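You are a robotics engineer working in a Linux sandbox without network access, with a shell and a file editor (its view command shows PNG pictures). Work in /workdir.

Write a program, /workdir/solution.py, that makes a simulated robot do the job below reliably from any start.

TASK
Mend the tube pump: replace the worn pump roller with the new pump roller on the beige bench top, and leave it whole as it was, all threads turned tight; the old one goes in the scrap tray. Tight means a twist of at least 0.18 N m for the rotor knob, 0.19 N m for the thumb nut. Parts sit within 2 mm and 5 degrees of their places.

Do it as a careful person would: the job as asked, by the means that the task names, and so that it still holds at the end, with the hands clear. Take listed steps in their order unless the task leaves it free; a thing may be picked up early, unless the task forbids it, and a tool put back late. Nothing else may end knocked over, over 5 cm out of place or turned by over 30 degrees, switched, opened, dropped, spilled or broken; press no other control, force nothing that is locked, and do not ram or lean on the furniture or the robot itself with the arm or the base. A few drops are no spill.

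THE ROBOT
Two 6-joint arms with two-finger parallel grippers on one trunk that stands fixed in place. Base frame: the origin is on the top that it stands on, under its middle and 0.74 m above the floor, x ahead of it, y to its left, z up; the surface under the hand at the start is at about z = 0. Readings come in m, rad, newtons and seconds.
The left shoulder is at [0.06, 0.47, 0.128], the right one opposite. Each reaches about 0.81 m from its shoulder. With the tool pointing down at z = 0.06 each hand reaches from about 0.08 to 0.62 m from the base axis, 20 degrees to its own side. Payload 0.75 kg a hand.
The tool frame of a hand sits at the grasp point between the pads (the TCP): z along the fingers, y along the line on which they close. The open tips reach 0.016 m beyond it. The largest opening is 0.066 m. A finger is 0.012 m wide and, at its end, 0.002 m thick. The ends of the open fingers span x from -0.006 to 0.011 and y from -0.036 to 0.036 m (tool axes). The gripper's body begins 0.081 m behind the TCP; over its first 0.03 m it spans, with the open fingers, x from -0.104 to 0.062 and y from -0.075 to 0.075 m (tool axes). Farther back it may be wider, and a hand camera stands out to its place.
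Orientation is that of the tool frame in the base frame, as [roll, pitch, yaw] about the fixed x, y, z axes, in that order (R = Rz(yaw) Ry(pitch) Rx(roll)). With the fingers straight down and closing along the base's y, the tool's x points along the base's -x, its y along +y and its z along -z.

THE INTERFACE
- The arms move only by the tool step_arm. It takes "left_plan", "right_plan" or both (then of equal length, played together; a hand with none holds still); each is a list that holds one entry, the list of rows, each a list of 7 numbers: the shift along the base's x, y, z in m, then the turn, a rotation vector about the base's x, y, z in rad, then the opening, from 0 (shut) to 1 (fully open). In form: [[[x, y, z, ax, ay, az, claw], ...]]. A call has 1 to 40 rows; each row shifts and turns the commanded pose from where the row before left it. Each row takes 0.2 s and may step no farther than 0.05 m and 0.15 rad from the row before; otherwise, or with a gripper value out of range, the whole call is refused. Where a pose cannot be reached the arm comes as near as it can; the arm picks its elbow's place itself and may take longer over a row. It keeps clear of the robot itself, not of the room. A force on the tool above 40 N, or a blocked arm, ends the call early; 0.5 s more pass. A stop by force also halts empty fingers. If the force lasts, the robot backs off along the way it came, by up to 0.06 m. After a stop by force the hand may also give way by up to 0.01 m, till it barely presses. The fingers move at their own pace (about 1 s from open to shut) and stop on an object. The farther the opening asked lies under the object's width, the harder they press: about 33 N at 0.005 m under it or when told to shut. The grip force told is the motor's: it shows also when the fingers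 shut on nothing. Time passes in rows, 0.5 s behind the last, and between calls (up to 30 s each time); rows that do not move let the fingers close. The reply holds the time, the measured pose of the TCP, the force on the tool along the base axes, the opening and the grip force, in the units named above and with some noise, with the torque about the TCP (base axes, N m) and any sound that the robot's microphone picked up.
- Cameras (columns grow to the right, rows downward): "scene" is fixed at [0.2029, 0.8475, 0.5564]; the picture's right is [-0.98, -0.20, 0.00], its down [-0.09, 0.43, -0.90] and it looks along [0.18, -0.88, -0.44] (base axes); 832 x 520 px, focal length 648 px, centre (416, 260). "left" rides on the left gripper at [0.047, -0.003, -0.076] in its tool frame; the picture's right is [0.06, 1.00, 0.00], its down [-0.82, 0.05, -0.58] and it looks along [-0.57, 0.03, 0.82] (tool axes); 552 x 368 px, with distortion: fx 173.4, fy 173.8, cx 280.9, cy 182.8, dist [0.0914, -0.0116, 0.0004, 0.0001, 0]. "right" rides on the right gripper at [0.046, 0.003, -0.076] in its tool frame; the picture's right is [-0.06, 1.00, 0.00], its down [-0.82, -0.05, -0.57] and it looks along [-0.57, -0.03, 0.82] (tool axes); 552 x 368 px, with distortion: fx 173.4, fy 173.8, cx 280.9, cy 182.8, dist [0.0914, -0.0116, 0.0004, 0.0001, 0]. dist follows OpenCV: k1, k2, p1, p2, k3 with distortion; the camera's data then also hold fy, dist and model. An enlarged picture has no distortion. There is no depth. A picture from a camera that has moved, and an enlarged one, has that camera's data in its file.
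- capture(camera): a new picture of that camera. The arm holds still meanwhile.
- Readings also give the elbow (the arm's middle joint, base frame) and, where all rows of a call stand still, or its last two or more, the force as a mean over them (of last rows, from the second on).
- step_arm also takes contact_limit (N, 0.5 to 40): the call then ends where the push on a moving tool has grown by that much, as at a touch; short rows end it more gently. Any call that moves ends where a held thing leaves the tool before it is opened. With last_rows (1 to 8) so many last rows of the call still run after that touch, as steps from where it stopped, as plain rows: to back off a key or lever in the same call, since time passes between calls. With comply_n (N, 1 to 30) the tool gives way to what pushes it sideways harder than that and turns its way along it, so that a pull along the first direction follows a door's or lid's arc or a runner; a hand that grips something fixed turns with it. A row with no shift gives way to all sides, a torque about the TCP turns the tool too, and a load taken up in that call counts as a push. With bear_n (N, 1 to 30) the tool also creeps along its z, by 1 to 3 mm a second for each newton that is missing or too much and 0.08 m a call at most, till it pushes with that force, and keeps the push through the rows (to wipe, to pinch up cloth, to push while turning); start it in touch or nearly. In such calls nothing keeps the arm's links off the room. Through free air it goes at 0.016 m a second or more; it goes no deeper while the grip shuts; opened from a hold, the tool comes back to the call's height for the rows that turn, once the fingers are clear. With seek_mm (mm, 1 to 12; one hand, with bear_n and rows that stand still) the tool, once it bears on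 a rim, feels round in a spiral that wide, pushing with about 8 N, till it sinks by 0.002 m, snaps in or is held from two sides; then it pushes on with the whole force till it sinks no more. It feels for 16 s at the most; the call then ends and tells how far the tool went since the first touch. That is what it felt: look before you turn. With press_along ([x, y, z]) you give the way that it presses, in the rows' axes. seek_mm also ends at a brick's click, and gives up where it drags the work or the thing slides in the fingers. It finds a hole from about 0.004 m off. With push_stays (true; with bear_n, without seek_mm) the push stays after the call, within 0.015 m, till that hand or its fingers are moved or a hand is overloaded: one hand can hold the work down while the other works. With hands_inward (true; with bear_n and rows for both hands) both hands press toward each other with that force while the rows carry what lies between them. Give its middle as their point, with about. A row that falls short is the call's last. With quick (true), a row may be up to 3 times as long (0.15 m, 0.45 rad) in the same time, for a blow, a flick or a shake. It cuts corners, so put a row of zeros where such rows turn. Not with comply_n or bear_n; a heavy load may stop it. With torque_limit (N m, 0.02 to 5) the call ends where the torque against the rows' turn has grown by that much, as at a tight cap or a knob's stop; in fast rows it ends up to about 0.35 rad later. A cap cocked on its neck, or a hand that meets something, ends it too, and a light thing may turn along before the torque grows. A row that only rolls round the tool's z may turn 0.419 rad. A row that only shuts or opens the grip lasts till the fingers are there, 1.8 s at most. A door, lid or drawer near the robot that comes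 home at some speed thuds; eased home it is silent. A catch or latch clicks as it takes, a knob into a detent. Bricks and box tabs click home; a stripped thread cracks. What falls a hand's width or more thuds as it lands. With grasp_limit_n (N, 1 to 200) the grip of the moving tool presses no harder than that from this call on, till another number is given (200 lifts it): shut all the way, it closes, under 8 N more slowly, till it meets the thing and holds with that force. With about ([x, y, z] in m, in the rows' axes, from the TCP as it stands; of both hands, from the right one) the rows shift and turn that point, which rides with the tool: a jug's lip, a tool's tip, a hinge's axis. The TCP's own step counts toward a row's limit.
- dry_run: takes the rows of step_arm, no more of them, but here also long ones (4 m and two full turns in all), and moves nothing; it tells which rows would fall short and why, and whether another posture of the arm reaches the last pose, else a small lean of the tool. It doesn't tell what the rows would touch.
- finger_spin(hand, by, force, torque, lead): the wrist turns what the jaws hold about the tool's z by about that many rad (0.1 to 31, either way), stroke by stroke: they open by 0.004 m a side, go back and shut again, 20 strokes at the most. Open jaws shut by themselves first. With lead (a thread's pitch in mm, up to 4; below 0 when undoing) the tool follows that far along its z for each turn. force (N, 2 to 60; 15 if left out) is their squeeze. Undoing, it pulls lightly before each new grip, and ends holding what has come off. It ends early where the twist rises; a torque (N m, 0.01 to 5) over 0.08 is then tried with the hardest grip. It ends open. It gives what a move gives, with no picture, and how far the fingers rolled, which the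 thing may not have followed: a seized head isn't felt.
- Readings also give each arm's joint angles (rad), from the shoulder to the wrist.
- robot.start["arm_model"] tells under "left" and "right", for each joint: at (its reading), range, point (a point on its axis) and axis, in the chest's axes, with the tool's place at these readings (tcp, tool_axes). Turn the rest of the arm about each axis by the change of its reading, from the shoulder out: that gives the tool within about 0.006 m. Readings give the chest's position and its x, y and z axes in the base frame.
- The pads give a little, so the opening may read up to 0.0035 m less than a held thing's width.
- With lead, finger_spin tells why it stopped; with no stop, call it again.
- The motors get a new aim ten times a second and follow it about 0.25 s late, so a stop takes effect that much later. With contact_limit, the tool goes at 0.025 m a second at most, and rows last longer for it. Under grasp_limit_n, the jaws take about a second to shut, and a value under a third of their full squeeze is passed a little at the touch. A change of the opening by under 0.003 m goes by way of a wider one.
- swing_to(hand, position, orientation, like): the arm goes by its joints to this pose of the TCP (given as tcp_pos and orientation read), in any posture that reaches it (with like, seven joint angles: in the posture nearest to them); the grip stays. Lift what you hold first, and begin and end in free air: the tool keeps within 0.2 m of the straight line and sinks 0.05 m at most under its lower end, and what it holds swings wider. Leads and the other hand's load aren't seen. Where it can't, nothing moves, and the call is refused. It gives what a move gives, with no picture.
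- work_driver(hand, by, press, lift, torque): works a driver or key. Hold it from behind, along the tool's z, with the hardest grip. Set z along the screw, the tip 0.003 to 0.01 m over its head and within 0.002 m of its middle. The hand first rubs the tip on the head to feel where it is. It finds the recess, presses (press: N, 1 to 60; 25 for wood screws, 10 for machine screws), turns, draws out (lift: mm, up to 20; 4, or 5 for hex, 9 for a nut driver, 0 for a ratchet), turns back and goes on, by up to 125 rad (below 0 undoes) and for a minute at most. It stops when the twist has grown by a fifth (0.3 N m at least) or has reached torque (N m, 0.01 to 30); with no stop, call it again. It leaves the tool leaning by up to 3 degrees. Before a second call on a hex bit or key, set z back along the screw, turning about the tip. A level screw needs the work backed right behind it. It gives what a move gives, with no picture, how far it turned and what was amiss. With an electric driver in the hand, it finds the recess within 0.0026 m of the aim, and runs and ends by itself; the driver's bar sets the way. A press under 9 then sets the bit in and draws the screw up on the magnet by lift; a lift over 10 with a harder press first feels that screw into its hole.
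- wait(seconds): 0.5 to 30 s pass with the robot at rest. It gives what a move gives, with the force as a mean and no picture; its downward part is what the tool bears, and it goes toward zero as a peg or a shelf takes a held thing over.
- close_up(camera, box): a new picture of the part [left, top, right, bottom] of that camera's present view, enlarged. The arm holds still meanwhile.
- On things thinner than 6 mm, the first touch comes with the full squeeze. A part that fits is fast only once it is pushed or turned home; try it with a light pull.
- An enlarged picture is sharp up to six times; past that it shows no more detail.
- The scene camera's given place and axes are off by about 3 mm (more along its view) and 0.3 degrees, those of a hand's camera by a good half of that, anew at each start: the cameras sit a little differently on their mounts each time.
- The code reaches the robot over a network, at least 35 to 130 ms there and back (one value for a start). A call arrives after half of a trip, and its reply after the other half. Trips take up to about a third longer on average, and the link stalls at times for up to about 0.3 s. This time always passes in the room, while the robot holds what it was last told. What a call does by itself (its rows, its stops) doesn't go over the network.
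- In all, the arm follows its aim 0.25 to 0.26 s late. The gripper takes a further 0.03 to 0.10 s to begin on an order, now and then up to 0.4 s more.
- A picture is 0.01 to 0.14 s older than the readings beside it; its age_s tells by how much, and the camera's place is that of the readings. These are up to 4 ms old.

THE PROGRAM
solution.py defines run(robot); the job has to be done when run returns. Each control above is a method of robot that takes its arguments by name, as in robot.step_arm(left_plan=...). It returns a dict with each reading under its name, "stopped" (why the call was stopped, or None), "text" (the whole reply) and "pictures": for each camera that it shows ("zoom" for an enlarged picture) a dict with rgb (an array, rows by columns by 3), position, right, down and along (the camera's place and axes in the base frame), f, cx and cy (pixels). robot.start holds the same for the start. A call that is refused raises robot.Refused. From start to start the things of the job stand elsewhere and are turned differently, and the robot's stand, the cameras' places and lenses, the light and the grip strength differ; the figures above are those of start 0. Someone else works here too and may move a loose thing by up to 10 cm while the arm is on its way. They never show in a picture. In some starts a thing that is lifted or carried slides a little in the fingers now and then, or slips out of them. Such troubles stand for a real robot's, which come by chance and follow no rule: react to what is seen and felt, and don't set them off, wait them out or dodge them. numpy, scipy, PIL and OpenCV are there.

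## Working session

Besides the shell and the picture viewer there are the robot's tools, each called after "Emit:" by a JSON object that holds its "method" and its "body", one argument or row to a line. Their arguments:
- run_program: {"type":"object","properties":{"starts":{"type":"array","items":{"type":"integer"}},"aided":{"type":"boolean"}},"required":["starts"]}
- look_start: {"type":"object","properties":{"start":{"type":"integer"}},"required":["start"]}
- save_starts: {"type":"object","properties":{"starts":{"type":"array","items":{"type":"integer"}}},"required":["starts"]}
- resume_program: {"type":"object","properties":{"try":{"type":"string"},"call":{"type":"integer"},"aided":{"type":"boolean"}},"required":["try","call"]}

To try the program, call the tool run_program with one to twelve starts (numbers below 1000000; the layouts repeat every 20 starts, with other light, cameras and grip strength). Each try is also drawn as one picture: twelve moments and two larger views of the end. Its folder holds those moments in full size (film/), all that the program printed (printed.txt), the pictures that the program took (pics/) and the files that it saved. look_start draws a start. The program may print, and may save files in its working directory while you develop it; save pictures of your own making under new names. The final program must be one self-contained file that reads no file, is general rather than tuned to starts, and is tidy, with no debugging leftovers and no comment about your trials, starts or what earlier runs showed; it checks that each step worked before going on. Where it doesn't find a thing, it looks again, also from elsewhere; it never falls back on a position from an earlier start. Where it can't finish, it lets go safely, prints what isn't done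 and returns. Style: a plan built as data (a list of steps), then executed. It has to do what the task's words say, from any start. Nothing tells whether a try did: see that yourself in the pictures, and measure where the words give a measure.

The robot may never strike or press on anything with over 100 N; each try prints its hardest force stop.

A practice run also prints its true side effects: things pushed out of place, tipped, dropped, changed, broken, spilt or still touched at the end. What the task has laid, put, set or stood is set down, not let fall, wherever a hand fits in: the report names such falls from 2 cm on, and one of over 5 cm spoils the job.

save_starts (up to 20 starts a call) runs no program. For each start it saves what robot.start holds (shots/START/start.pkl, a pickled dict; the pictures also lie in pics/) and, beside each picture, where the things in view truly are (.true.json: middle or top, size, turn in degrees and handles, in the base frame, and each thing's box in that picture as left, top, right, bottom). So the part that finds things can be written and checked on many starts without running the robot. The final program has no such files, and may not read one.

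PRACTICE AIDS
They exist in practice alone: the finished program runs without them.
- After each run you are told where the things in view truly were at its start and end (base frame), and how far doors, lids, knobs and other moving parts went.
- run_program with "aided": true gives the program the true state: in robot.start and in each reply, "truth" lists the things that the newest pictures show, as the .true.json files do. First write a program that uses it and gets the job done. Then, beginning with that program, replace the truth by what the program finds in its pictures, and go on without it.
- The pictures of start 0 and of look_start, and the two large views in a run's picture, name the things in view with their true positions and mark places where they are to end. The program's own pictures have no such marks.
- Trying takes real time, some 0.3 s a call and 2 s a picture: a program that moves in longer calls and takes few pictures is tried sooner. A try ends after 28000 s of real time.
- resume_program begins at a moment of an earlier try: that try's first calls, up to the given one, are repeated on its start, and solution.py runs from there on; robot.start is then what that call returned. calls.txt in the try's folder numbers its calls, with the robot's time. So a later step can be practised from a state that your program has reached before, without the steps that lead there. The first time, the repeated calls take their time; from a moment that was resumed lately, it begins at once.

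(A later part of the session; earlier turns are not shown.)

```bash
cd /workdir && cat dev/p1_geom.py dev/p2_vision.py
```

```text
import contextlib
import copy
import re
from dataclasses import dataclass, replace

import cv2
import numpy as np
from scipy.optimize import least_squares
from scipy.spatial.transform import Rotation

inv, norm = np.linalg.inv, np.linalg.norm
UP = np.array([0.0, 0.0, 1.0])


class Trouble(Exception):
    """A step did not work."""


class Moved(Trouble):
    """A loose part is seen to lie otherwise than was thought."""


# ---------------------------------------------------------------- geometry

def frame(place=(0, 0, 0), turn=(0, 0, 0)):
    """Pose matrix from a position and a rotation vector."""
    pose = np.eye(4)
    pose[:3, :3] = cv2.Rodrigues(np.array(turn, float))[0]
    pose[:3, 3] = place
    return pose


def upright(x, y, z=0.0, yaw=0.0):
    return frame((x, y, z), (0, 0, yaw))


def shifted(pose, shift):
    return frame(shift) @ pose


def at_height(pose, z):
    return shifted(pose, UP * (z - pose[2, 3]))


def swivelled(pose, yaw):
    """The pose, turned where it stands about the vertical."""
    return upright(*pose[:3, 3], yaw) @ shifted(pose, -pose[:3, 3])


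def apply(pose, points):
    return np.asarray(points, float) @ pose[:3, :3].T + pose[:3, 3]


def between(start, goal):
    """Shift and rotation vector, along the base axes, that lead from one pose to another."""
    turn = Rotation.from_matrix(goal[:3, :3] @ start[:3, :3].T).as_rotvec()
    return goal[:3, 3] - start[:3, 3], turn


def heading(pose):
    return np.arctan2(pose[1, 0], pose[0, 0])


def tilt(pose):
    return np.arccos(np.clip(pose[2, 2], -1, 1))


def wrapped(angle, period=2 * np.pi):
    return (angle + period / 2) % period - period / 2


def pointing_down(place, yaw=0.0, lean=0.0):
    """Tool pose with the camera facing along `yaw`; `lean` tips the wrist to the camera's side."""
    return frame(place, (0, 0, yaw)) @ frame(turn=(0, -lean, 0)) @ np.diag([-1.0, 1, -1, 1])


def facing(tool):
    """The yaw along which a tool's camera faces."""
    return np.arctan2(-tool[0, 1], tool[1, 1])


def block(low, high, rounding=0.0):
    """Corner points of a box with rounded edges."""
    ways = np.array([(i, j, 3 - i - j) for i in range(4) for j in range(4 - i)], float)
    ways /= norm(ways, axis=1, keepdims=True)
    middle, half = np.add(low, high) / 2, np.subtract(high, low) / 2
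    signs = [(x, y, z) for x in (-1, 1) for y in (-1, 1) for z in (-1, 1)]
    return np.vstack([middle + np.array(s) * (half - rounding + rounding * ways) for s in signs])


def ring(radius, z, x=0.0, y=0.0, count=48):
    angle = np.arange(count) * 2 * np.pi / count
    return np.c_[x + radius * np.cos(angle), y + radius * np.sin(angle), np.full(count, z)]


def drum(radius, foot, top, bevel=0.0, x=0.0, y=0.0):
    """Corner points of an upright cylinder with bevelled rims."""
    rims = ((radius - bevel, foot), (radius, foot + bevel), (radius, top - bevel), (radius - bevel, top))
    return np.vstack([ring(r, z, x, y) for r, z in rims])


# ---------------------------------------------------------------- fitting outlines to pictures

BENCH_COLOUR = np.array([190.0, 178.0, 148.0])
FINGER_TIP = np.array([(0.01325, 0.0235, -0.02), (0.00835, 0.0016, 0.016), (0.00835, -0.0001, 0.016),
                       (-0.00167, -0.0001, 0.016), (-0.01115, 0.0025, -0.01)])
FINGER_BACK = np.array([(-0.024, 0.006, -0.045), (-0.024, 0.045, -0.045), (0.015, 0.045, -0.035)])


def tealness(rgb):
    return (rgb[..., 1] + rgb[..., 2] - 2 * rgb[..., 0]) / (rgb.sum(-1) + 30)


def redness(rgb):
    return (rgb[..., 0] - rgb[..., 1]) / (rgb.sum(-1) + 30)


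def blueness(rgb):
    return rgb[..., 2] / (rgb.sum(-1) + 1)


def off_beige(rgb):
    """How far a colour's hue lies from the bench's."""
    return norm(rgb / (rgb.sum(-1, keepdims=True) + 1) - BENCH_COLOUR / BENCH_COLOUR.sum(), axis=-1)


def is_beige(rgb):
    return (off_beige(rgb) < 0.022) & (rgb.sum(-1) > 0.45 * BENCH_COLOUR.sum())


def is_red(rgb):
    return (redness(rgb) > 0.17) & (rgb[..., 1] < 1.25 * rgb[..., 2])


def is_black(rgb):
    return (rgb.max(-1) < np.where(blueness(rgb) > 0.29, 105, 60)) & (abs(tealness(rgb)) < 0.15)


def is_orange(rgb):
    return (redness(rgb) > 0.13) & (rgb[..., 1] > 1.25 * rgb[..., 2]) & (rgb[..., 0] > 120)


def is_brown(rgb):
    return (redness(rgb) > 0.055) & (rgb[..., 1] > 1.15 * rgb[..., 2]) & (rgb[..., 0] < 160)


def is_tinted(rgb):
    return (tealness(rgb) > -0.068) & (tealness(rgb) < 0.2) & (rgb.max(-1) > 80) & (rgb.max(-1) < 215)


def is_white(rgb):
    return (blueness(rgb) > 0.308) & (abs(tealness(rgb)) < 0.06) & (rgb.min(-1) > 130)


def sample(image, pixels):
    grid = np.asarray(pixels, np.float32).reshape(len(pixels), -1, 2)
    found = cv2.remap(image, grid, None, cv2.INTER_LINEAR, borderMode=cv2.BORDER_REPLICATE)
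    return found.reshape(pixels.shape[:-1] + image.shape[2:])


class View:
    """An undistorted picture with the pose of its camera."""

    def __init__(self, picture, camera, gains):
        self.rgb = (picture["rgb"] * gains).astype(np.float32)
        self.height, self.width = self.rgb.shape[:2]
        self.focal = picture["f"]
        self.centre = np.array([picture["cx"], picture["cy"]]) - 0.5
        self.camera = camera
        self.hidden = np.zeros((self.height, self.width), np.uint8)

    def project(self, points):
        local = apply(inv(self.camera), points)
        return local[..., :2] / np.maximum(local[..., 2:], 0.005) * self.focal + self.centre

    def on_level(self, pixels, z):
        """Where the rays through these pixels meet the level z."""
        flat = (np.asarray(pixels, float) - self.centre) / self.focal
        rays = np.concatenate([flat, np.ones_like(flat[..., :1])], -1) @ self.camera[:3, :3].T
        return self.camera[:3, 3] + rays * (z - self.camera[2, 3]) / np.minimum(rays[..., 2:], -1e-3)

    def shows(self, pixels, margin=3):
        u, v = pixels[..., 0], pixels[..., 1]
        inside = (u > margin) & (u < self.width - 1 - margin) & (v > margin) & (v < self.height - 1 - margin)
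        rows, columns = np.clip(v, 0, self.height - 1).astype(int), np.clip(u, 0, self.width - 1).astype(int)
        return inside & (self.hidden[rows, columns] == 0)

    def cover(self, points, grow=0):
        """Mask of the pixels that a convex body takes up."""
        mask = np.zeros_like(self.hidden)
        hull = cv2.convexHull(np.clip(self.project(points), -5000, 5000).round().astype(np.int32))
        cv2.fillConvexPoly(mask, hull, 1)
        if grow:
            cv2.polylines(mask, [hull], True, int(grow > 0), 2 * abs(grow))
        return mask

    def hide(self, points, grow=4):
        self.hidden |= self.cover(points, grow)

    def outline(self, points, spacing=4.0):
        """Points along the silhouette of a convex body, with their outward normals in the picture."""
        pixels = self.project(points)
        first = cv2.convexHull(pixels.astype(np.float32), returnPoints=False)[:, 0]
        second = np.roll(first, -1)
        sides = pixels[second] - pixels[first]
        lengths = norm(sides, axis=1) + 1e-9
        marks = np.r_[0, np.cumsum(lengths)]
        along = np.arange(0, min(marks[-1], 20000) - 1e-6, spacing)
        side = np.searchsorted(marks, along, side="right") - 1
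        share = ((along - marks[side]) / lengths[side])[:, None]
        normals = np.c_[sides[side, 1], -sides[side, 0]] / lengths[side, None]
        return points[first[side]] * (1 - share) + points[second[side]] * share, normals


# Edge rules: from the colours just inside and just outside of an edge, how well it suits a body.

def teal_on_white(inner, outer):
    suits = (tealness(inner) > 0.07) & (tealness(outer) < tealness(inner) - 0.04)
    return (outer[..., 0] - inner[..., 0]) * suits


def white_on_teal(inner, outer):
    return teal_on_white(outer, inner)


def dark(inner, outer):
    return (outer.max(-1) - inner.max(-1)) * (inner.max(-1) < 125)


def orange(inner, outer):
    return 400 * (redness(inner) - redness(outer)) * (redness(inner) > 0.09)


def tinted(inner, outer):
    return 900 * (np.minimum(tealness(inner), 0) - np.minimum(tealness(outer), 0))


def white(inner, outer):
    return 0.5 * (inner[..., 2] - outer[..., 2]) + 0.4 * tinted(inner, outer)


def find_edges(view, pixels, normals, rule, reach):
    """Offset along each normal to the best edge within reach, and that edge's strength."""
    steps = np.arange(-reach - 4, reach + 4.1, 0.5)
    line = pixels[:, None] + normals[:, None] * steps[None, :, None]
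    across = normals[:, None, ::-1] * (-1, 1)
    colours = sum(sample(view.rgb, line + k * across) for k in (-1, 0, 1)) / 3
    wide = rule(colours[:, :-8], colours[:, 8:])
    steps = steps[4:-4]
    sharp = norm(colours[:, 6:-2] - colours[:, 2:-6], axis=-1)
    score = np.sqrt(np.maximum(wide, 0) * sharp) * (1 - 0.4 * (steps / (reach + 2)) ** 2)
    best, row = np.argmax(score[:, 4:-4], axis=1) + 4, np.arange(len(pixels))
    near = best[:, None] + np.arange(-2, 3)
    peak = near[row, np.argmax(sharp[row[:, None], near], axis=1)]
    before, at, after = (sharp[row, peak + k] for k in (-2, 0, 2))
    fine = np.clip(0.5 * (before - after) / np.minimum(before - 2 * at + after, -1e-6), -0.6, 0.6)
    return steps[peak] + fine, wide[row, best]


def silhouette(rule, *bodies, holes=()):
    """Edge source for a thing made of convex bodies.

    An upright hole (radius, top, x, y) shows only clear of the bench, where the one rim is seen through the other.
    """
    def source(view, pose):
        placed = [apply(pose, points) for points in bodies]
        for points in placed:
            rim, normals = view.outline(points)
            pixels = view.project(rim)
            keep = view.shows(pixels)
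            for other in placed:
                if other is not points:
                    keep &= sample(view.cover(other, 2), pixels) == 0
            yield rim[keep], normals[keep], rule
        for radius, top, x, y in holes if pose[2, 3] > 0.01 else ():
            rims = [apply(pose, ring(radius, z, x, y)) for z in (0, top)]
            for near, far in (rims, rims[::-1]):
                rim, normals = view.outline(near, 3)
                pixels = view.project(rim)
                keep = view.shows(pixels) & (sample(view.cover(far), pixels) > 0)
                yield rim[keep], -normals[keep], rule
    return source


def finger_edges(gap):
    """Edge source for the two fingertips, in the tool's frame."""
    def source(view, pose):
        for side in (-1, 1):
            corners = apply(pose, (FINGER_TIP + (0, gap / 2, 0)) * (1, side, 1))
            pixels = view.project(corners)
            for first, low, high in ((0, 0.5, 0.9), (2, 0.15, 0.85), (3, 0.1, 0.6)):
                way = pixels[first + 1] - pixels[first]
                normal = side * np.array([-way[1], way[0]]) / norm(way)
                share = np.linspace(low, high, 16)[:, None]
                yield corners[first] + share * (corners[first + 1] - corners[first]), np.tile(normal, (16, 1)), dark
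    return source


class Fit:
    """A body's pose, refined until its edges lie on those in the pictures.

    `freedom` holds how far the pose may be off along and about its own axes. `share` is the part
    of the visible outline that was found in place, `count` the number of those edge points.
    """

    def __init__(self, views, source, pose, freedom, reaches=(8, 5, 3, 2), strength=14):
        freedom = np.maximum(freedom, 1e-7)
        self.pose, self.share, self.count = pose, 0.0, 0
        change = np.zeros(6)
        for reach in reaches:
            slopes, offsets, total = [np.zeros((0, 6))], [np.zeros(0)], 0
            for view in views:
                for points, normals, rule in source(view, self.pose):
                    if len(points):
                        offset, found = find_edges(view, view.project(points), normals, rule, reach)
                        slopes.append(self._slopes(view, points, normals)[found > strength])
                        offsets.append(offset[found > strength])
                        total += len(points)
            slopes, offsets, step = np.vstack(slopes), np.concatenate(offsets), np.zeros(6)
            for width in np.linspace(reach, 0.3 + reach / 8, 6):
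                weights = 1 / (1 + ((offsets - slopes @ step) / width) ** 2) ** 2
                stiffness = slopes.T @ (slopes * weights[:, None]) + np.diag(freedom ** -2.0)
                step = np.linalg.solve(stiffness, slopes.T @ (weights * offsets) - change / freedom ** 2)
            change += step
            self.pose = self.pose @ frame(step[:3], step[3:])
            self.count = int(np.sum(abs(offsets - slopes @ step) < 1.2))
            self.share = self.count / max(total, 1)

    def _slopes(self, view, points, normals):
        """How far each edge point moves along its normal as the pose changes."""
        local = apply(inv(view.camera), points)
        flat = local[:, :2] / local[:, 2:]
        pull = np.c_[normals, -np.sum(normals * flat, axis=1)] * view.focal / local[:, 2:]
        pull = pull @ view.camera[:3, :3].T @ self.pose[:3, :3]
        return np.c_[pull, np.cross(apply(inv(self.pose), points), pull)]
```

```bash
cd /workdir && cat dev/p3_arm.py dev/p4_bench.py
```

```text
# ---------------------------------------------------------------- the arms

JOINTS = [0, 1, 3, 4, 5, 6]
WIDEST = 0.066
WRIST = 0.2
REACH = 0.598
FULL_STROKE = 2.85    # how far the last joint is rolled, either way


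def camera_of(picture):
    pose = frame(picture["position"])
    pose[:3, :3] = Rotation.from_matrix(np.array([picture[k] for k in ("right", "down", "along")]).T).as_matrix()
    return pose


class Arm:
    """One arm with its camera. Poses are true ones: the readings, corrected by what the camera saw."""

    def __init__(self, robot, readings, side):
        self.robot, self.readings, self.side = robot, readings, side
        model, chest = robot.start["arm_model"][side], np.array(robot.start["chest position"])
        self.rest, self.limits = np.array(model["at"])[JOINTS], np.array(model["range"])[JOINTS]
        self.axes = np.array(model["axis"])[JOINTS]
        self.axes /= norm(self.axes, axis=1, keepdims=True)
        self.pivots = np.array(model["point"])[JOINTS] + chest
        self.rest_pose = frame(np.array(model["tcp"]) + chest)
        self.rest_pose[:3, :3] = Rotation.from_matrix(np.array(model["tool_axes"]).T).as_matrix()
        self.shoulder = self.pivots[1]
        self.lens = {k: v for k, v in robot.start["pictures"][side].items() if k != "rgb"}
        self.size = robot.start["pictures"][side]["rgb"].shape[1::-1]
        self.given_mount = inv(self.read_pose) @ camera_of(self.lens)
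        self.mount, self.trued = self.given_mount, False
        self.offsets = np.zeros(6)
        self.gains = np.ones(3)
        self.claw = 1.0
        self.roll_axis, self.anchored = -UP, False
        self.dead_ends = []
        self.winding = np.sign(self.axes[5] @ self.rest_pose[:3, 2])
        self.sign = np.sign(self.shoulder[1])
        self.home = pointing_down((0.15, self.sign * 0.35, 0.32))

    # -- readings and kinematics

    def reading(self, name):
        return np.array(self.readings[f"{self.side}_{name}"])

    @property
    def joints(self):
        return self.reading("joint angles")[JOINTS]

    @property
    def wound(self):
        """The angle of the last joint, counted the way that drives a thread in."""
        return self.winding * self.joints[5]

    @property
    def gap(self):
        return float(self.reading("finger_gap"))

    @property
    def force(self):
        return self.reading("ft_force")

    @property
    def twist(self):
        """The torque with which the hand drives a thread in."""
        return -float(self.reading("torque") @ self.read_pose[:3, 2])

    @property
    def read_pose(self):
        pose = frame(self.reading("tcp_pos"))
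        pose[:3, :3] = Rotation.from_euler("xyz", self.reading("orientation")).as_matrix()
        return pose

    @property
    def pose(self):
        return self.correction(self.joints, self.offsets) @ self.read_pose

    def correction(self, joints, offsets):
        return self.forward(joints + offsets)[0] @ inv(self.forward(joints)[0])

    def forward(self, joints):
        """Tool pose and Jacobian at these joint angles."""
        carried, axes, pivots = np.eye(4), [], []
        for axis, pivot, angle in zip(self.axes, self.pivots, joints - self.rest):
            axes.append(carried[:3, :3] @ axis)
            pivots.append(apply(carried, pivot))
            turn = frame(turn=axis * angle)
            turn[:3, 3] = pivot - turn[:3, :3] @ pivot
            carried = carried @ turn
        pose = carried @ self.rest_pose
        return pose, np.c_[np.cross(axes, pose[:3, 3] - np.array(pivots)), axes].T

    def solve(self, pose):
        """Joint readings at which the tool truly has this pose, or None. The last joint's limits are not heeded."""
        joints = self.rest.copy()
        for _ in range(40 if self.stretch(pose) < REACH + 0.004 else 0):
            now, jacobian = self.forward(joints)
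            error = np.concatenate(between(now, pose))
            if norm(error) < 2e-5:
                joints = wrapped(joints - self.offsets)
                inside = (joints > self.limits[:, 0] + 0.08) & (joints < self.limits[:, 1] - 0.08)
                return joints if inside[:5].all() else None
            step = jacobian.T @ np.linalg.solve(jacobian @ jacobian.T + 1e-5 * np.eye(6), error)
            joints += step / max(1, abs(step).max() / 0.5)
        return None

    def stretch(self, pose):
        return norm(apply(pose, (0, 0, -WRIST)) - self.shoulder)

    def within_reach(self, pose, point=(0, 0, 0)):
        """The pose, leant about `point` of the tool toward the shoulder as far as the arm needs to reach it."""
        pivot, leant = frame(apply(pose, point)), pose
        for _ in range(150):
            if self.stretch(leant) < REACH and self.solve(leant) is not None:
                return leant
            hinge = np.cross(self.shoulder - leant[:3, 3], leant[:3, 2])
            leant = pivot @ frame(turn=0.005 * hinge / norm(hinge)) @ inv(pivot) @ leant
        raise Trouble(f"the {self.side} arm cannot reach {pose[:3, 3].round(3)}")

    # -- moving

    def call(self, control, **arguments):
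        reply = getattr(self.robot, control)(**arguments)
        self.readings.update({k: v for k, v in reply.items() if k.startswith(("left_", "right_"))})
        return reply

    def rows(self, shift, turn=(0, 0, 0), pace=0.045):
        count = int(max(1, np.ceil(norm(shift) / pace), np.ceil(norm(turn) / 0.145)))
        return [[*(np.r_[shift, turn] / count).tolist(), self.claw]] * count

    def play(self, rows, **options):
        """Run rows, also those after one that falls short, and keep track of the commanded roll axis.

        False if a twist ended them early.
        """
        for _ in range(len(rows) // 40 + 8):
            reply = self.call("step_arm", **{f"{self.side}_plan": [rows[:40]]}, **options)
            short = re.search(r"out of reach.*?row (\d+)", reply["text"])
            for row in rows[:40]:
                self.roll_axis = frame(turn=row[3:6])[:3, :3] @ self.roll_axis
            if short or reply["stopped"]:
                self.roll_axis, self.anchored = self.read_pose[:3, 2], False
            if reply["stopped"]:
                if "torque" in reply["stopped"]:
                    return False
                raise Trouble(f"the {self.side} arm stopped: {reply['stopped']}")
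            rows = rows[int(short[1]) if short else 40:]
            if not rows:
                return True
        raise Trouble(f"the {self.side} arm cannot go that way")

    def anchor(self):
        """In free air, command the present pose outright, so that the commanded roll axis is known exactly."""
        if not self.anchored:
            sag = 0.03 * (norm(self.pose[:2, 3] - self.shoulder[:2]) - 0.2)
            pose = self.read_pose @ inv(self.pose) @ self.within_reach(shifted(self.pose, UP * sag))
            with contextlib.suppress(self.robot.Refused):
                self.call("swing_to", hand=self.side, position=pose[:3, 3].tolist(), like=self.reading("joint angles").tolist(),
                          orientation=Rotation.from_matrix(pose[:3, :3]).as_euler("xyz").tolist())
                self.roll_axis, self.anchored = pose[:3, 2], True

    def roll(self, angle, pace=0.41, rise=0.0, **options):
        """Turn the last joint alone; a positive angle drives a thread in."""
        count = int(max(1, np.ceil(abs(angle) / pace)))
        return self.play([[0, 0, rise / count, *(self.roll_axis * angle / count).tolist(), self.claw]] * count, **options)

    def roll_to(self, wound, **options):
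        return self.roll(wound - self.wound, **options)

    def nudge(self, shift, turn=(0, 0, 0), pace=0.02, **options):
        return self.play(self.rows(shift, turn, pace), **options)

    def travel(self, *goals, pace=0.03):
        """Along straight lines through these poses, rolling the way that the wrist allows."""
        route = [self.joints]
        for goal in goals:
            start, end = route[-1], self.solve(self.within_reach(goal))
            if abs(wrapped(end[5] - start[5])) < 0.45:
                end[5] = start[5] + wrapped(end[5] - start[5])
            end[5] = np.clip(end[5], -FULL_STROKE - 0.05, FULL_STROKE + 0.05)
            origin = self.forward(start + self.offsets)[0]
            shift, turn = between(origin, goal)
            count = int(max(norm(shift) / pace, norm(turn) / 0.135, abs(end - start)[5] / 0.2)) + 1
            for share in np.arange(1, count + 1) / count:
                guess = start + share * (end - start)
                pose = self.forward(guess + self.offsets)[0]
                pose[:3, 3] = origin[:3, 3] + share * shift
                route.append(self.solve(self.within_reach(pose)))
        poses = [self.forward(joints)[0] for joints in route]
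        return self.play([row for pair in zip(poses, poses[1:]) for row in self.rows(*between(*pair))])

    def rise(self, height):
        """Go straight up by this much, making up for what the joints swallow."""
        level = self.pose[2, 3] + height
        for _ in range(3):
            if self.pose[2, 3] < level - 0.003:
                self.travel(at_height(self.pose, level), pace=0.01)

    def rock(self):
        """Sway the tool a little along and about each axis, to ease a jam."""
        ways = np.diag([0.003, 0.003, 0, 0.025, 0.025, 0.06])[[0, 1, 3, 4, 5]]
        self.play([[*(sign * way).tolist(), self.claw] for way in ways for sign in (1, 0, -1, -1, 0, 1)])

    def correction_step(self, pose, point):
        """Shift and turn that bring `point` of the tool to where it is at this pose.

        The last millimetres sideways are made by tipping the wrist, whose steps are finer than the arm's.
        """
        now, pose = self.pose, self.within_reach(pose, point)
        miss, turn = apply(pose, point) - apply(now, point), between(now, pose)[1]
        lever = apply(now, point) - apply(now, (0, 0, -WRIST))
        tip = np.cross(lever, miss * (1, 1, 0)) / (lever @ lever) * (norm(miss[:2]) > 0.00025)
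        if norm((turn - tip)[:2]) > 0.022 or now[2, 2] > -0.9:
            return between(now, pose)
        return UP * (miss - np.cross(tip, lever))[2] + np.cross(tip, now[:3, 2] * WRIST), tip + UP * turn[2]

    def settle(self, pose, point=(0, 0, 0), slack=0.0006, slack_z=0.003, slack_yaw=0.05, tries=7):
        """Correct the command until `point` of the tool is where it is at this pose, unless something is in the way.

        The arm rises and sinks in jerks, so its height is corrected only in part, and only where it has to be.
        """
        pose, owed = self.within_reach(pose, point), np.zeros(3)
        for attempt in range(tries + 1):
            now = self.pose
            miss, turn = apply(pose, point) - apply(now, point), between(now, pose)[1]
            level = abs(miss[2]) < slack_z
            if level and norm(miss[:2]) < slack and norm(turn[:2]) < 0.028 and abs(turn[2]) < slack_yaw:
                return True
            if norm(owed) > 0.006 and norm(self.force) > 10:
                self.nudge(-owed)
                break
            if attempt < tries:
                shift, turn = self.correction_step(shifted(pose, -UP * miss[2] * (1 if level else 0.3)), point)
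                self.nudge(shift, turn)
                owed += shift - between(now, self.pose)[0]
        if norm(miss) > 0.012:
            self.dead_ends.append(pose)
            raise Trouble(f"the {self.side} hand is held up")
        return norm(miss[:2]) < 2 * slack and abs(miss[2]) < 2 * slack_z

    def set_gap(self, gap, **options):
        self.claw = float(np.clip(gap / WIDEST, 0, 1))
        return self.nudge((0, 0, 0), **options)

    # -- looking

    def raw_pixels(self, points):
        local = apply(inv(self.pose @ self.mount), points)
        flat = np.clip(local[:, :2] / np.maximum(local[:, 2:], 0.01), -1.6, 1.6)
        square = np.sum(flat ** 2, axis=1, keepdims=True)
        k1, k2 = self.lens.get("dist", (0, 0))[:2]
        return flat * (1 + k1 * square + k2 * square ** 2) * self.lens["f"] + (self.lens["cx"], self.lens["cy"])

    def shoot(self, points=None, margin=12):
        """A picture enlarged to just hold these points, or of the whole view, with the readings that go with it."""
        size = np.array(self.size)
        low, high = np.zeros(2), size
        if points is not None:
            pixels = np.clip(self.raw_pixels(points), 0, size)
            span = size * np.clip(np.max((np.ptp(pixels, axis=0) + 2 * margin) / size), 1 / 5, 1)
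            low = np.clip((pixels.min(0) + pixels.max(0) - span) / 2, 0, size - span)
            high = low + span
        reply = self.call("close_up", camera=self.side, box=[int(round(v)) for v in (*low, *high)])
        return reply["pictures"]["zoom"], self.joints, self.gap

    def develop(self, shot):
        """The view that a shot gives with the present calibration."""
        picture, joints, gap = shot
        read_pose = camera_of(picture) @ inv(self.given_mount)
        tool = self.correction(joints, self.offsets) @ read_pose
        view = View(picture, tool @ self.mount, self.gains)
        view.tool, view.read_pose, view.joints = tool, read_pose, joints
        for side in (-1, 1):
            view.hide(apply(tool, (np.vstack([FINGER_TIP, FINGER_BACK]) + (0, gap / 2, 0)) * (1, side, 1)))
        return view

    def look(self, points=None, margin=12):
        return self.develop(self.shoot(points, margin))

    def calibrate_colours(self, shots):
        """The colour balance, from the beige of the bench."""
        pixels = np.vstack([picture["rgb"][:150:3, ::3].reshape(-1, 3) for picture, _, _ in shots]).astype(float)
        pixels = pixels[pixels.sum(1) > 200]
        for width in (0.035, 0.02):
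            self.gains = BENCH_COLOUR / np.median(pixels[off_beige(pixels * self.gains) < width], axis=0)

    def calibrate_mount(self):
        """The camera's place on the hand, from the fingertips in its picture."""
        view = self.look(apply(self.pose, [(0.016, -0.045, 0.016), (-0.012, 0.045, 0)]))
        fit = Fit([view], finger_edges(self.gap), view.tool, [0.004] * 3 + [0] * 3, (30, 20, 10, 5, 3), 40)
        if fit.share > 0.6:
            self.mount = inv(fit.pose) @ view.camera


def calibrate_joints(sightings):
    """Set the arms' joint offsets from sightings (arm, view, fit) of the pump, and return its pose."""
    arms, pump = list({arm: None for arm, _, _ in sightings}), sightings[0][2].pose
    usual = np.radians([1, 1, 1, 3, 3, 3])

    def misfit(values):
        errors = [values[3:] / np.tile(usual, len(arms))]
        for arm, view, fit in sightings:
            offsets = values[3:].reshape(-1, 6)[arms.index(arm)]
            camera = arm.correction(view.joints, offsets) @ view.read_pose @ arm.mount
            shift, turn = between(camera, upright(values[0], values[1], 0, values[2]) @ inv(fit.pose) @ view.camera)
            errors += [shift / 0.001, turn / 0.004]
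        return np.concatenate(errors)

    values = least_squares(misfit, np.r_[pump[:2, 3], heading(pump), np.zeros(6 * len(arms))], loss="soft_l1").x
    if abs(values[3:]).max() > 0.2:
        raise Trouble("the sightings of the pump do not agree")
    for arm, offsets in zip(arms, values[3:].reshape(-1, 6)):
        arm.offsets = offsets
    return upright(values[0], values[1], 0, values[2])


# ---------------------------------------------------------------- the pump, the tray and the bench

CELL = 0.004
CELLS = np.stack(np.meshgrid(np.arange(-0.12, 0.66, CELL), np.arange(-0.52, 0.52, CELL), indexing="ij"), -1)
PLATE = block((-0.064, -0.05, 0.066), (0.064, 0.046, 0.072), 0.002)
CLAMPS = [block((x - 0.0075, -0.048, 0.071), (x + 0.0075, -0.038, 0.089), 0.001) for x in (-0.0315, 0.0315)]
PUMP_PRISMS = [(0, 0, (0.07, 0.065), 0, 0.072), (0, 0, (0, 0), 0.036, 0.085), (0, 0, (0, 0), 0.004, 0.119),
               *[(side * 0.05, 0, (0, 0), 0.006, 0.119) for side in (-1, 1)],
               *[(side * 0.016, 0.009, (0, 0), 0.009, 0.1) for side in (-1, 1)]]
PUMP_HULL = np.vstack([block((-0.07, -0.065, 0), (0.07, 0.065, 0.072)), block((-0.063, -0.04, 0.1), (0.063, 0.04, 0.112)),
                       block((-0.063, -0.013, 0.1), (0.063, 0.013, 0.156))])
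TRAY_HALF, TRAY_FLOOR, TRAY_RIM = np.array([0.055, 0.04]), 0.004, 0.028


def from_above(view, z):
    """The picture's colours on the bench grid at the level z, and which cells it shows."""
    pixels = view.project(np.dstack([CELLS, np.full(CELLS.shape[:2], z)]))
    return sample(view.rgb, pixels), view.shows(pixels)


def outside(points, pose, half):
    """Signed distance of points from an upright rectangle, seen from above."""
    beyond = abs((points[..., :2] - pose[:2, 3]) @ pose[:2, :2]) - half
    return norm(np.maximum(beyond, 0), axis=-1) + np.minimum(beyond.max(-1), 0)


def match_rectangle(evidence, half):
    """The upright pose at which a rectangle has most evidence just inside and least just outside."""
    around = np.stack(np.meshgrid(*[np.arange(-24, 25) * CELL] * 2, indexing="ij"), -1)
    best = (-np.inf, None)
    for yaw in np.radians(np.arange(0, 180, 5)):
        distance = outside(around, upright(0, 0, 0, yaw), half)
        inner, outer = (distance < -0.001) & (distance > -0.014), (distance > 0.002) & (distance < 0.012)
        score = cv2.filter2D(evidence, -1, inner / inner.sum() - outer / outer.sum(), borderType=cv2.BORDER_CONSTANT)
        if score.max() > best[0]:
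            best = (score.max(), upright(*CELLS.reshape(-1, 2)[score.argmax()], 0, yaw))
    return best


def pump_edges(view, pose):
    """Edge source for the pump's teal plate and its two white clamps."""
    yield from silhouette(teal_on_white, PLATE)(view, pose)
    for clamp in CLAMPS:
        yield from silhouette(white_on_teal, clamp)(view, pose)


def fit_pump(view, guess):
    return Fit([view], pump_edges, guess, [0.003] * 3 + [0.006] * 3, (12, 8, 4, 2), 22)


def find_pump(view):
    """How well the view shows the pump's teal plate, and a fit of the pump each way round."""
    colours, seen = from_above(view, 0.072)
    blue = (colours[..., 2] - colours[..., 1]) / (colours.sum(-1) + 30) > 0.07
    teal = np.clip(tealness(colours) / 0.08 - 1.0, 0, 1) * ~blue
    match, middle = match_rectangle((teal - 0.5) * seen, (0.064, 0.048))
    fits = [Fit([view], pump_edges, middle @ upright(0, 0, 0, yaw) @ frame((0, 0.002, 0)),
                [0.01] * 3 + [0.05] * 3, (12, 10, 6, 4, 3, 2), 22) for yaw in (0, np.pi)]
    return match, fits


def find_tray(view):
    """How well the view shows the red tray, and its pose."""
    colours, seen = from_above(view, TRAY_RIM - 0.004)
    red = np.clip(redness(colours) / 0.1 - 1.2, 0, 1)
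    return match_rectangle((red - 0.5) * seen, TRAY_HALF)


def bare_bench(view):
    """The cells of the bench grid that the view shows to be empty."""
    colours, seen = from_above(view, 0.0)
    return seen & is_beige(colours)
```

```bash
cd /workdir && cat dev/p5_parts.py; cat dev/hook.py dev/x3.py; cat dev/x6.py dev/build_drop.sh
```

```text
# ---------------------------------------------------------------- the parts

PITCH = 0.001
FALLEN = 0.4          # the tilt from which a part counts as fallen over
FINGERTIPS = (0.003, 0, 0.012)
YAWS = np.radians(np.arange(-180, 180, 15))


@dataclass
class Kind:
    """What a sort of part looks like, and how it is gripped and fitted. Heights count from its foot."""
    colour: object
    edges: object
    prisms: list          # the room it takes up: half length, half width, radius of the corners, top
    hold: float           # the height at which it is gripped
    pad: tuple            # the point of the tool that meets it there
    width: float          # its width between the pads
    stroke: float         # how far it goes down its pins or its thread
    threaded: bool = False
    two_ended: bool = False
    period: float = 0.0   # the turn after which it fits again; 0 if it is round
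    play: float = 0.011   # how much wider than it the fingers may open on the pump
    holes: tuple = ()     # holes that tell how it is turned
    capped: bool = False  # whether it is bright and plain on top, with a dark bore only in its foot
    falls: tuple = ()     # how it may lie when it has fallen over: its tilt and the height of its foot

    @property
    def radius(self):
        return max(np.hypot(x, y) + radius for x, y, radius, _ in self.prisms)

    @property
    def height(self):
        return max(top for *_, top in self.prisms)

    def middle(self, pose):
        return apply(pose, UP * self.height / 2)

    def bounds(self, pose, margin=0.0):
        return apply(pose, drum(self.radius + margin, 0, self.height))

    def grip(self, yaw, lean=0.0):
        """The tool's pose in the part's frame; with a steep lean, the part is taken by the fingertips."""
        hold = self.hold - 0.003 * (abs(lean) > 2)
        return pointing_down(UP * hold, yaw, lean) @ frame(-np.array(self.pad if abs(lean) < FALLEN else FINGERTIPS))

    def rest(self, held):
        """How it is set down from this pose in the hand: on its foot, or else on its side or its head."""
        quarters = int((np.pi - tilt(held) + 0.6) / (np.pi / 2))
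        lying = frame(UP * (0, self.radius, self.height)[quarters], (0, quarters * np.pi / 2, 0))
        return lying @ upright(0, 0, 0, -np.arctan2(held[2, 1], held[2, 0]))

    def guesses(self, view, place, ground, yaw):
        """The poses in which it may stand or lie where the view shows a blob of it."""
        poses = [upright(*place[:2], ground, yaw + turn) for turn in np.unique(np.arange(-4, 5) / 9 * self.period)]
        for angle, lift in self.falls:
            lying = frame(UP * lift, (0, angle, 0))
            lying[0, 3] = -self.middle(lying)[0]
            x, y, _ = view.on_level(view.project(place), self.middle(lying)[2])
            poses += [upright(x, y, ground, turn) @ lying for turn in (YAWS[::2] if angle < np.pi else [0])]
        return poses

    def fit_resting(self, view, guess):
        """A fit of it as it rests on the bench, free to slide and to turn about the vertical."""
        base = upright(*self.middle(guess)[:2])
        lie, turning = inv(base) @ guess, 0.1 if tilt(guess) > FALLEN else 0.05 * bool(self.period)
        fit = Fit([view], lambda _, pose: self.edges(view, pose @ lie), base,
                  [0.004, 0.004, 0.001, 0.005, 0.005, turning], (25, 12, 6, 3, 2))
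        fit.pose = self.turned_to_holes(view, fit.pose @ lie)
        if fit.count < 20 or view.shows(view.project(self.bounds(fit.pose))).mean() < 0.45:
            fit.share = 0.0
        if self.capped and tilt(guess) < FALLEN and self.shows_bore(view, fit.pose):
            fit.share = 0.0
        return fit

    def shows_bore(self, view, pose):
        middle, rim = (sample(view.rgb, view.project(apply(pose, np.vstack([ring(r, self.height, count=12) for r in radii])))).max(-1)
                       for radii in ((0.001, 0.002, 0.003, 0.004), (0.006, 0.008, 0.01)))
        return middle.min() < 0.65 * np.median(rim)

    def fit_held(self, view, guess):
        """A fit of it in the fingers, where it may have slid, swung or turned; a small change counts as likelier."""
        freedom = [0.003, 0.003, 0.002, 0.03, 0.03, 0.03 * bool(self.period)]
        fits = [Fit([view], self.edges, guess, freedom, (5, 3, 2))]
        if fits[0].share < 0.8:
            pads = view.tool @ frame(self.pad)
            turns = [(0, swing, 0) for swing in (0, -0.1, 0.1, -0.2, 0.2)] + [(0, 0, -0.08), (0, 0, 0.08)] * bool(self.period)
            fits += [Fit([view], self.edges, pads @ frame(turn=turn) @ inv(pads) @ guess, freedom, (25, 12, 6, 3, 2)) for turn in turns]
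        fit = max(fits, key=lambda fit: fit.share + 0.03 * (fit is fits[0]) - 0.5 * norm(between(guess, fit.pose)[1][:2]))
        return Fit([view], self.edges, self.turned_to_holes(view, fit.pose), freedom, (5, 3, 2))

    def turned_to_holes(self, view, pose):
        """The pose, turned about its axis to where the rims of the holes stand out most."""
        def contrast(turned):
            inner, outer = (view.project(apply(turned, np.vstack([ring(radius + side, top, x, y, 24) for radius, top, x, y in self.holes])))
                            for side in (-0.0007, 0.0007))
            seen = view.shows(inner) & view.shows(outer)
            return np.sum(np.minimum(norm(sample(view.rgb, inner) - sample(view.rgb, outer), axis=1), 25) * seen) / (seen.sum() + 8)

        if not self.holes:
            return pose
        return max((pose @ upright(0, 0, 0, turn) for turn in np.linspace(-0.5, 0.5, 121) * self.period), key=contrast)


GUARD_PLATE = np.vstack([drum(0.011, 0, 0.005, 0, x, y) for x in (-0.051, 0.051) for y in (-0.029, 0.029)])
GUARD_HOLES = [(0.004, 0.005, x, 0) for x in (-0.05, 0.05)]
DISC_HOLES = [(0.0035, 0.005, x, y) for x, y in ((0, -0.0185), (-0.016, 0.00925), (0.016, 0.00925))]
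ROLLER_BODY = drum(0.009, 0, 0.022, 0.0005)

NUT = Kind(is_black, silhouette(dark, drum(0.0065, 0, 0.033, 0.0005), drum(0.01295, 0.032, 0.044, 0.0007)),
           prisms=[(0, 0, 0.013, 0.044)], hold=0.038, pad=(0, 0, 0.002), width=0.0256, stroke=0.007,
           threaded=True, falls=[(1.375, 0.0064), (np.pi, 0.044)])
KNOB = Kind(is_orange, silhouette(orange, drum(0.0066, 0, 0.009), drum(0.0139, 0.008, 0.02, 0.0005)),
            prisms=[(0, 0, 0.014, 0.02)], hold=0.014, pad=(0, 0, 0.008), width=0.028, stroke=0.007,
            threaded=True, play=0.02, capped=True, falls=[(0.83, 0.0049), (np.pi / 2, 0.014), (np.pi, 0.02)])
GUARD = Kind(is_tinted, silhouette(tinted, GUARD_PLATE, holes=GUARD_HOLES),
             prisms=[(0.062, 0.04, 0, 0.005), (0, 0, 0.021, 0.034)], hold=0.018, pad=(0.003, 0, 0.009), width=0.042,
             stroke=0.012, period=np.pi)
DISC = Kind(is_black, silhouette(dark, drum(0.027, 0, 0.005, 0.001), holes=DISC_HOLES),
            prisms=[(0, 0, 0.027, 0.005), (0, 0, 0.011, 0.013)], hold=0.0075, pad=(0.003, 0, 0.0135), width=0.022,
            stroke=0.02, period=2 * np.pi / 3, holes=DISC_HOLES)
ROLLER = Kind(is_white, silhouette(white, ROLLER_BODY),
              prisms=[(0, 0, 0.009, 0.022)], hold=0.015, pad=FINGERTIPS, width=0.018, stroke=0.027,
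              two_ended=True, falls=[(np.pi / 2, 0.009)])
WORN_ROLLER = replace(ROLLER, colour=is_brown, edges=silhouette(dark, ROLLER_BODY))


@dataclass(eq=False)
class Part:
    name: str
    kind: Kind
    seat: np.ndarray          # its pose on the pump
    place: str = "seat"       # seat, bench, hand or lost
    pose: np.ndarray = None   # its pose off the pump; in the hand, in the tool's frame
    proud: float = 0.0        # how far it stands above its seat
    dropped: bool = False     # whether it has slipped from the fingers

    @property
    def fallen(self):
        return self.place == "bench" and tilt(self.pose) > FALLEN


def hand_points(gap):
    """Points on the underside of a hand (fingers, rail, camera, rear housing and wrist), in the tool's frame."""
    points = []
    for z, low, high, thick in ((0.016, -0.002, 0.008, 0.002), (0.007, -0.005, 0.009, 0.007), (-0.002, -0.008, 0.011, 0.012),
                                (-0.02, -0.015, 0.016, 0.022), (-0.04, -0.025, 0.025, 0.028), (-0.06, -0.025, 0.025, 0.03)):
        points += [(x, side * (gap / 2 + y), z) for x in (low, high) for y in np.linspace(0, thick, 4) for side in (-1, 1)]
    for low, high, half, z in ((-0.03, 0.03, 0.075, -0.077), (0.03, 0.068, 0.022, -0.07), (-0.115, -0.03, 0.026, -0.098)):
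        points += [(x, y, z) for x in np.arange(low, high + 0.003, 0.0095) for y in np.linspace(-half, half, int(half / 0.005))]
    return np.vstack([points] + [ring(0.05, z, count=12) for z in (-0.13, -0.17, -0.21, -0.25)])


def blobs(view, kind):
    """Points above the bench at which the view shows a patch of a kind's colour and size."""
    colours = cv2.GaussianBlur(view.rgb, (0, 0), view.focal / 400)
    mask = cv2.morphologyEx((kind.colour(colours) & (view.hidden == 0)).astype(np.uint8), cv2.MORPH_OPEN, np.ones((3, 3)))
    count, labels, stats, middles = cv2.connectedComponentsWithStats(mask)
    places = []
    for label in range(1, count):
        place = view.on_level(middles[label], 0.9 * kind.prisms[0][-1])
        if norm(place - view.camera[:3, 3]) < 0.6:
            size = stats[label, cv2.CC_STAT_AREA] / max(view.cover(kind.bounds(upright(*place[:2]))).sum(), 1)
            if 0.15 < size < 1.5:
                inner, outer = (cv2.dilate((labels == label).astype(np.uint8), np.ones((k, k))) for k in (7, 15))
                around = colours[(outer > inner) & (view.hidden == 0)]
                if np.sum((off_beige(around) < 0.022) | is_red(around)) > 0.45 * len(around):
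                    places.append(place)
    return places

# ======== dev only ========
import pickle, os, time
np.set_printoptions(suppress=True, linewidth=200, precision=4)
CAP=[1500,8000]
class Spy:
    def __init__(s, robot, n=0): s._r=robot; s.start=robot.start; s.Refused=robot.Refused; s.n=n; s.log=[]; s.truth=robot.start.get('truth'); s.t0=time.time()
    def __getattr__(s, name):
        def f(**k):
            if s.n>CAP[0] or time.time()-s.t0>CAP[1]: raise RuntimeError('dev cap')
            t0=time.time(); r=getattr(s._r,name)(**k); s.n+=1; r['wall']=time.time()-t0; s.t=r.get('t',getattr(s,'__dict__').get('t',0))
            if r.get('truth'): s.truth=r['truth']
            if name=='step_arm' and (extra(r) or r['stopped']): print('   !',s.n,r['stopped'],extra(r))
            s.log.append((s.n,name,k,{a:b for a,b in r.items() if a!='pictures'})); return r
        return f
def mm(v): return np.round(np.array(v)*1000,1).tolist()
def dg(v): return np.round(np.degrees(v),1).tolist()
def show(T): return f'{mm(T[:3,3])} tilt {dg(T[:2,2])} yaw {dg(heading(T))}'
def extra(r): return ' | '.join(l for l in r['text'].split('\n') if not l.startswith(('left_','right_','left joints allow','right joints allow','chest','t:','stops so far')))
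def state(name,obj,robot):
    G=globals()
    class P(pickle.Pickler):
        def persistent_id(s,o):
            if o is robot: return 'robot'
            if isinstance(o,Kind): return next(k for k in G if G[k] is o)
            n=getattr(o,'__name__',None)
            if isinstance(n,str) and G.get(n) is o and getattr(o,'__module__','')==__name__: return n
    P(open(f'state_{name}.pkl','wb')).dump((robot.n,obj)); print('STATE',name,'call',robot.n)
def restore(path,robot):
    G=globals()
    class U(pickle.Unpickler):
        def persistent_load(s,i): return robot if i=='robot' else G[i]
    robot.n,obj=U(open(path,'rb')).load(); return obj
VIEWS=[]; FITS=[]
_shoot=Arm.shoot
def _spy_shoot(self,*a,**k):
    shot=_shoot(self,*a,**k); v=self.develop(shot); shot[0]['index']=len(VIEWS)
    VIEWS.append(dict(side=self.side,camera=v.camera,tool=v.tool,read_pose=v.read_pose,joints=v.joints,gap=self.gap,gains=self.gains.copy(),f=v.focal,centre=v.centre,n=self.robot.n,truth=self.robot.truth,mount=self.mount,offsets=self.offsets.copy(),pic={a:b for a,b in shot[0].items() if a!='rgb'}))
    return shot
Arm.shoot=_spy_shoot
def overlay(v,source,pose,colour,im=None):
    if im is None: im=cv2.resize(np.clip(v.rgb,0,255).astype(np.uint8),None,fx=2,fy=2,interpolation=cv2.INTER_CUBIC)
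    for pts,n,r in source(v,pose):
        for p in (v.project(pts) if len(pts) else []): cv2.circle(im,(int(p[0]*2+1),int(p[1]*2+1)),1,colour,-1)
    return im
def load_views(run):
    import glob
    out=[]
    for d,f in zip(pickle.load(open(run+'/views.pkl','rb')),sorted(glob.glob(run+'/pics/*_zoom.png'),key=lambda f:int(os.path.basename(f).split('_')[0]))):
        v=View(dict(rgb=cv2.imread(f)[...,::-1],f=d['f'],cx=d['centre'][0]+.5,cy=d['centre'][1]+.5),d['camera'],d['gains'])
        for k in d:
            if k not in('centre',): setattr(v,k,d[k])
        for side in (-1,1): v.hide(apply(v.tool,(np.vstack([FINGER_TIP,FINGER_BACK])+(0,d['gap']/2,0))*(1,side,1)))
        v.file=f; v.shot=(dict(d.get('pic',{}),rgb=cv2.imread(f)[...,::-1]),d['joints'],d['gap']); out.append(v)
    return out
def montage(ims,path,cols=3,scale=1):
    ims=[cv2.resize(np.clip(i,0,255).astype(np.uint8),None,fx=scale,fy=scale,interpolation=cv2.INTER_AREA) for i in ims]
    ims+= [ims[0]*0]*(-len(ims)%cols); cv2.imwrite(path,np.vstack([np.hstack(ims[i:i+cols]) for i in range(0,len(ims),cols)])[...,::-1])
TRUE={'left nut':'thumb nut','right nut':'thumb nut','guard':'pump guard','knob':'rotor knob','disc':'rotor disc','worn roller':'worn pump roller','new roller':'pump roller'}
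ROBOT=[None]; DEPTH=[0]
def brief(x):
    if isinstance(x,Part): return x.name
    if isinstance(x,Arm): return x.side
    if isinstance(x,np.ndarray): return show(x) if x.shape==(4,4) else str(x)
    if isinstance(x,np.floating): return f'{x:.4f}'
    if isinstance(x,tuple): return ' '.join(brief(i) for i in x)
    if isinstance(x,list): return '..'
    if isinstance(x,float): return f'{x:.4f}'
    return str(x)
def trace(cls,name):
    f=getattr(cls,name)
    def g(self,*a,**k):
        r=ROBOT[0]; n=r.n if r else 0; out='?'
        try:
            out=f(self,*a,**k); return out
        except Exception as e: out=f'RAISED {type(e).__name__} {e}'; raise
        finally:
            arm=self if isinstance(self,Arm) else next((x for x in a if isinstance(x,Arm)),None)
            if r: print(f'[{n}-{r.n} t{r.__dict__.get("t",0):.0f}] {name}({" ".join(brief(x) for x in a if isinstance(x,(Part,Arm,str)))})',brief(out) if out is not None else '',*([f'F{arm.force.round(0).tolist()} gap {arm.gap*1000:.1f}'] if arm else []))
    setattr(cls,name,g)
_fit=Fit.__init__
def _spy_fit(self,views,source,pose,*a,**k):
    _fit(self,views,source,pose,*a,**k)
    import sys; who=sys._getframe(1).f_code.co_name
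    if ROBOT[0] and who not in('find_pump','<listcomp>','<genexpr>') and VIEWS:
        d=inv(pose)@self.pose; i=len(VIEWS)-1; VIEWS[-1].setdefault('fits',[]).append((who,pose,self.pose))
        print(f'      v{i} {who} {self.share:.2f}/{self.count} moved {mm(d[:3,3]+d[:3,2]*.11*(who=="fit_pump")-UP*.11*(who=="fit_pump"))} {dg(between(np.eye(4),d)[1])}')
Fit.__init__=_spy_fit

import builtins,traceback
def dev_run(robot,body):
    robot=Spy(robot); ROBOT[0]=robot; out=open('trace.txt','w',buffering=1)
    globals()['print']=lambda *a,**k: builtins.print(*a,**k,file=out)
    try: body(robot)
    except Exception: t=traceback.format_exc(); out.write(t); builtins.print(t[-400:])
    finally: pickle.dump(robot.log,open('log.pkl','wb')); pickle.dump(VIEWS,open('views.pkl','wb'))
for n in 'look_round find sight best_grip parking_spot comes_up unscrew lower touch_down pick set_down insert nip_up is_home stand_up free_hands true_up'.split(): trace(Job,n)
for n in ('anchor','rock'): trace(Arm,n) if n=='rock' else None
_turn=Job.turn
def _t(s,arm,part,angle,**k):
    r=_turn(s,arm,part,angle,**k); P=inv(s.pump@part.seat)@arm.pose
    print(f'    turn {arm.side} {angle:.2f} {r} turns {part.proud*1000:.2f} twist {arm.twist:.2f} at {mm(P[:3,3]-UP*part.kind.hold)} F{arm.force.round(0).tolist()} gap {arm.gap*1000:.1f}'); return r
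Job.turn=_t
_tu=Job.true_up
def _u(s,arm,part):
    m=arm.mount; _tu(s,arm,part); print('      mount moved',mm((arm.mount-m)[:3,3]))
Job.true_up=_u
_cl=Job.clutter_at
def _c(s,*a):
    r=_cl(s,*a); print('      clutter',len(r)); return r
Job.clutter_at=_c
def _wrap(verb):
    f=getattr(Job,verb)
    def g(s,*a):
        print('=====',verb,*a); r=f(s,*a); state(verb+'_'+'_'.join(a).replace(' ','_'),s,ROBOT[0]); return r
    setattr(Job,verb,g)
for v in 'look_round take_off scrap put_on tighten'.split(): _wrap(v)
_run=run
def summary():
    L=open('trace.txt').read().split('\n'); builtins.print('calls',ROBOT[0].n,'t',round(ROBOT[0].t),*[l[:110] for l in L if l.startswith(('Trouble','Not done','The pump'))][:8],sep=' | ')
def body(robot):
    RESUME
def run(robot): dev_run(robot,body); summary()

# practice only: open the fingers in mid-carry to exercise the recovery
RNG=np.random.default_rng(); DROPS=set(DROP_NAMES)
_insert=Job.insert
def _dropping_insert(s,arm,part):
    if part.name in DROPS:
        DROPS.discard(part.name); here=arm.pose; goal=s.pump[:2,3]; way=goal-here[:2,3]; d=norm(way)
        stop=goal-way/d*RNG.uniform(.09,max(.1,d-.02)); z=max(top for *_,top in s.obstacles())+max(norm(part.pose[:3,3]),.016)+.02
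        arm.travel(at_height(here,z),shifted(at_height(here,z),(*(stop-here[:2,3]),0)))
        arm.claw=.9; arm.nudge((*(way/d*.03),0),pace=.015); arm.set_gap(0)
        raise Trouble('staged drop of the '+part.name)
    return _insert(s,arm,part)
Job.insert=_dropping_insert
CAP[:]=[2000,9000]
cd /workdir; sh dev/build.sh; sed "s/DROP_NAMES/$1/" dev/x6.py >> solution.py; python3 -c "import ast;ast.parse(open('solution.py').read())"
```

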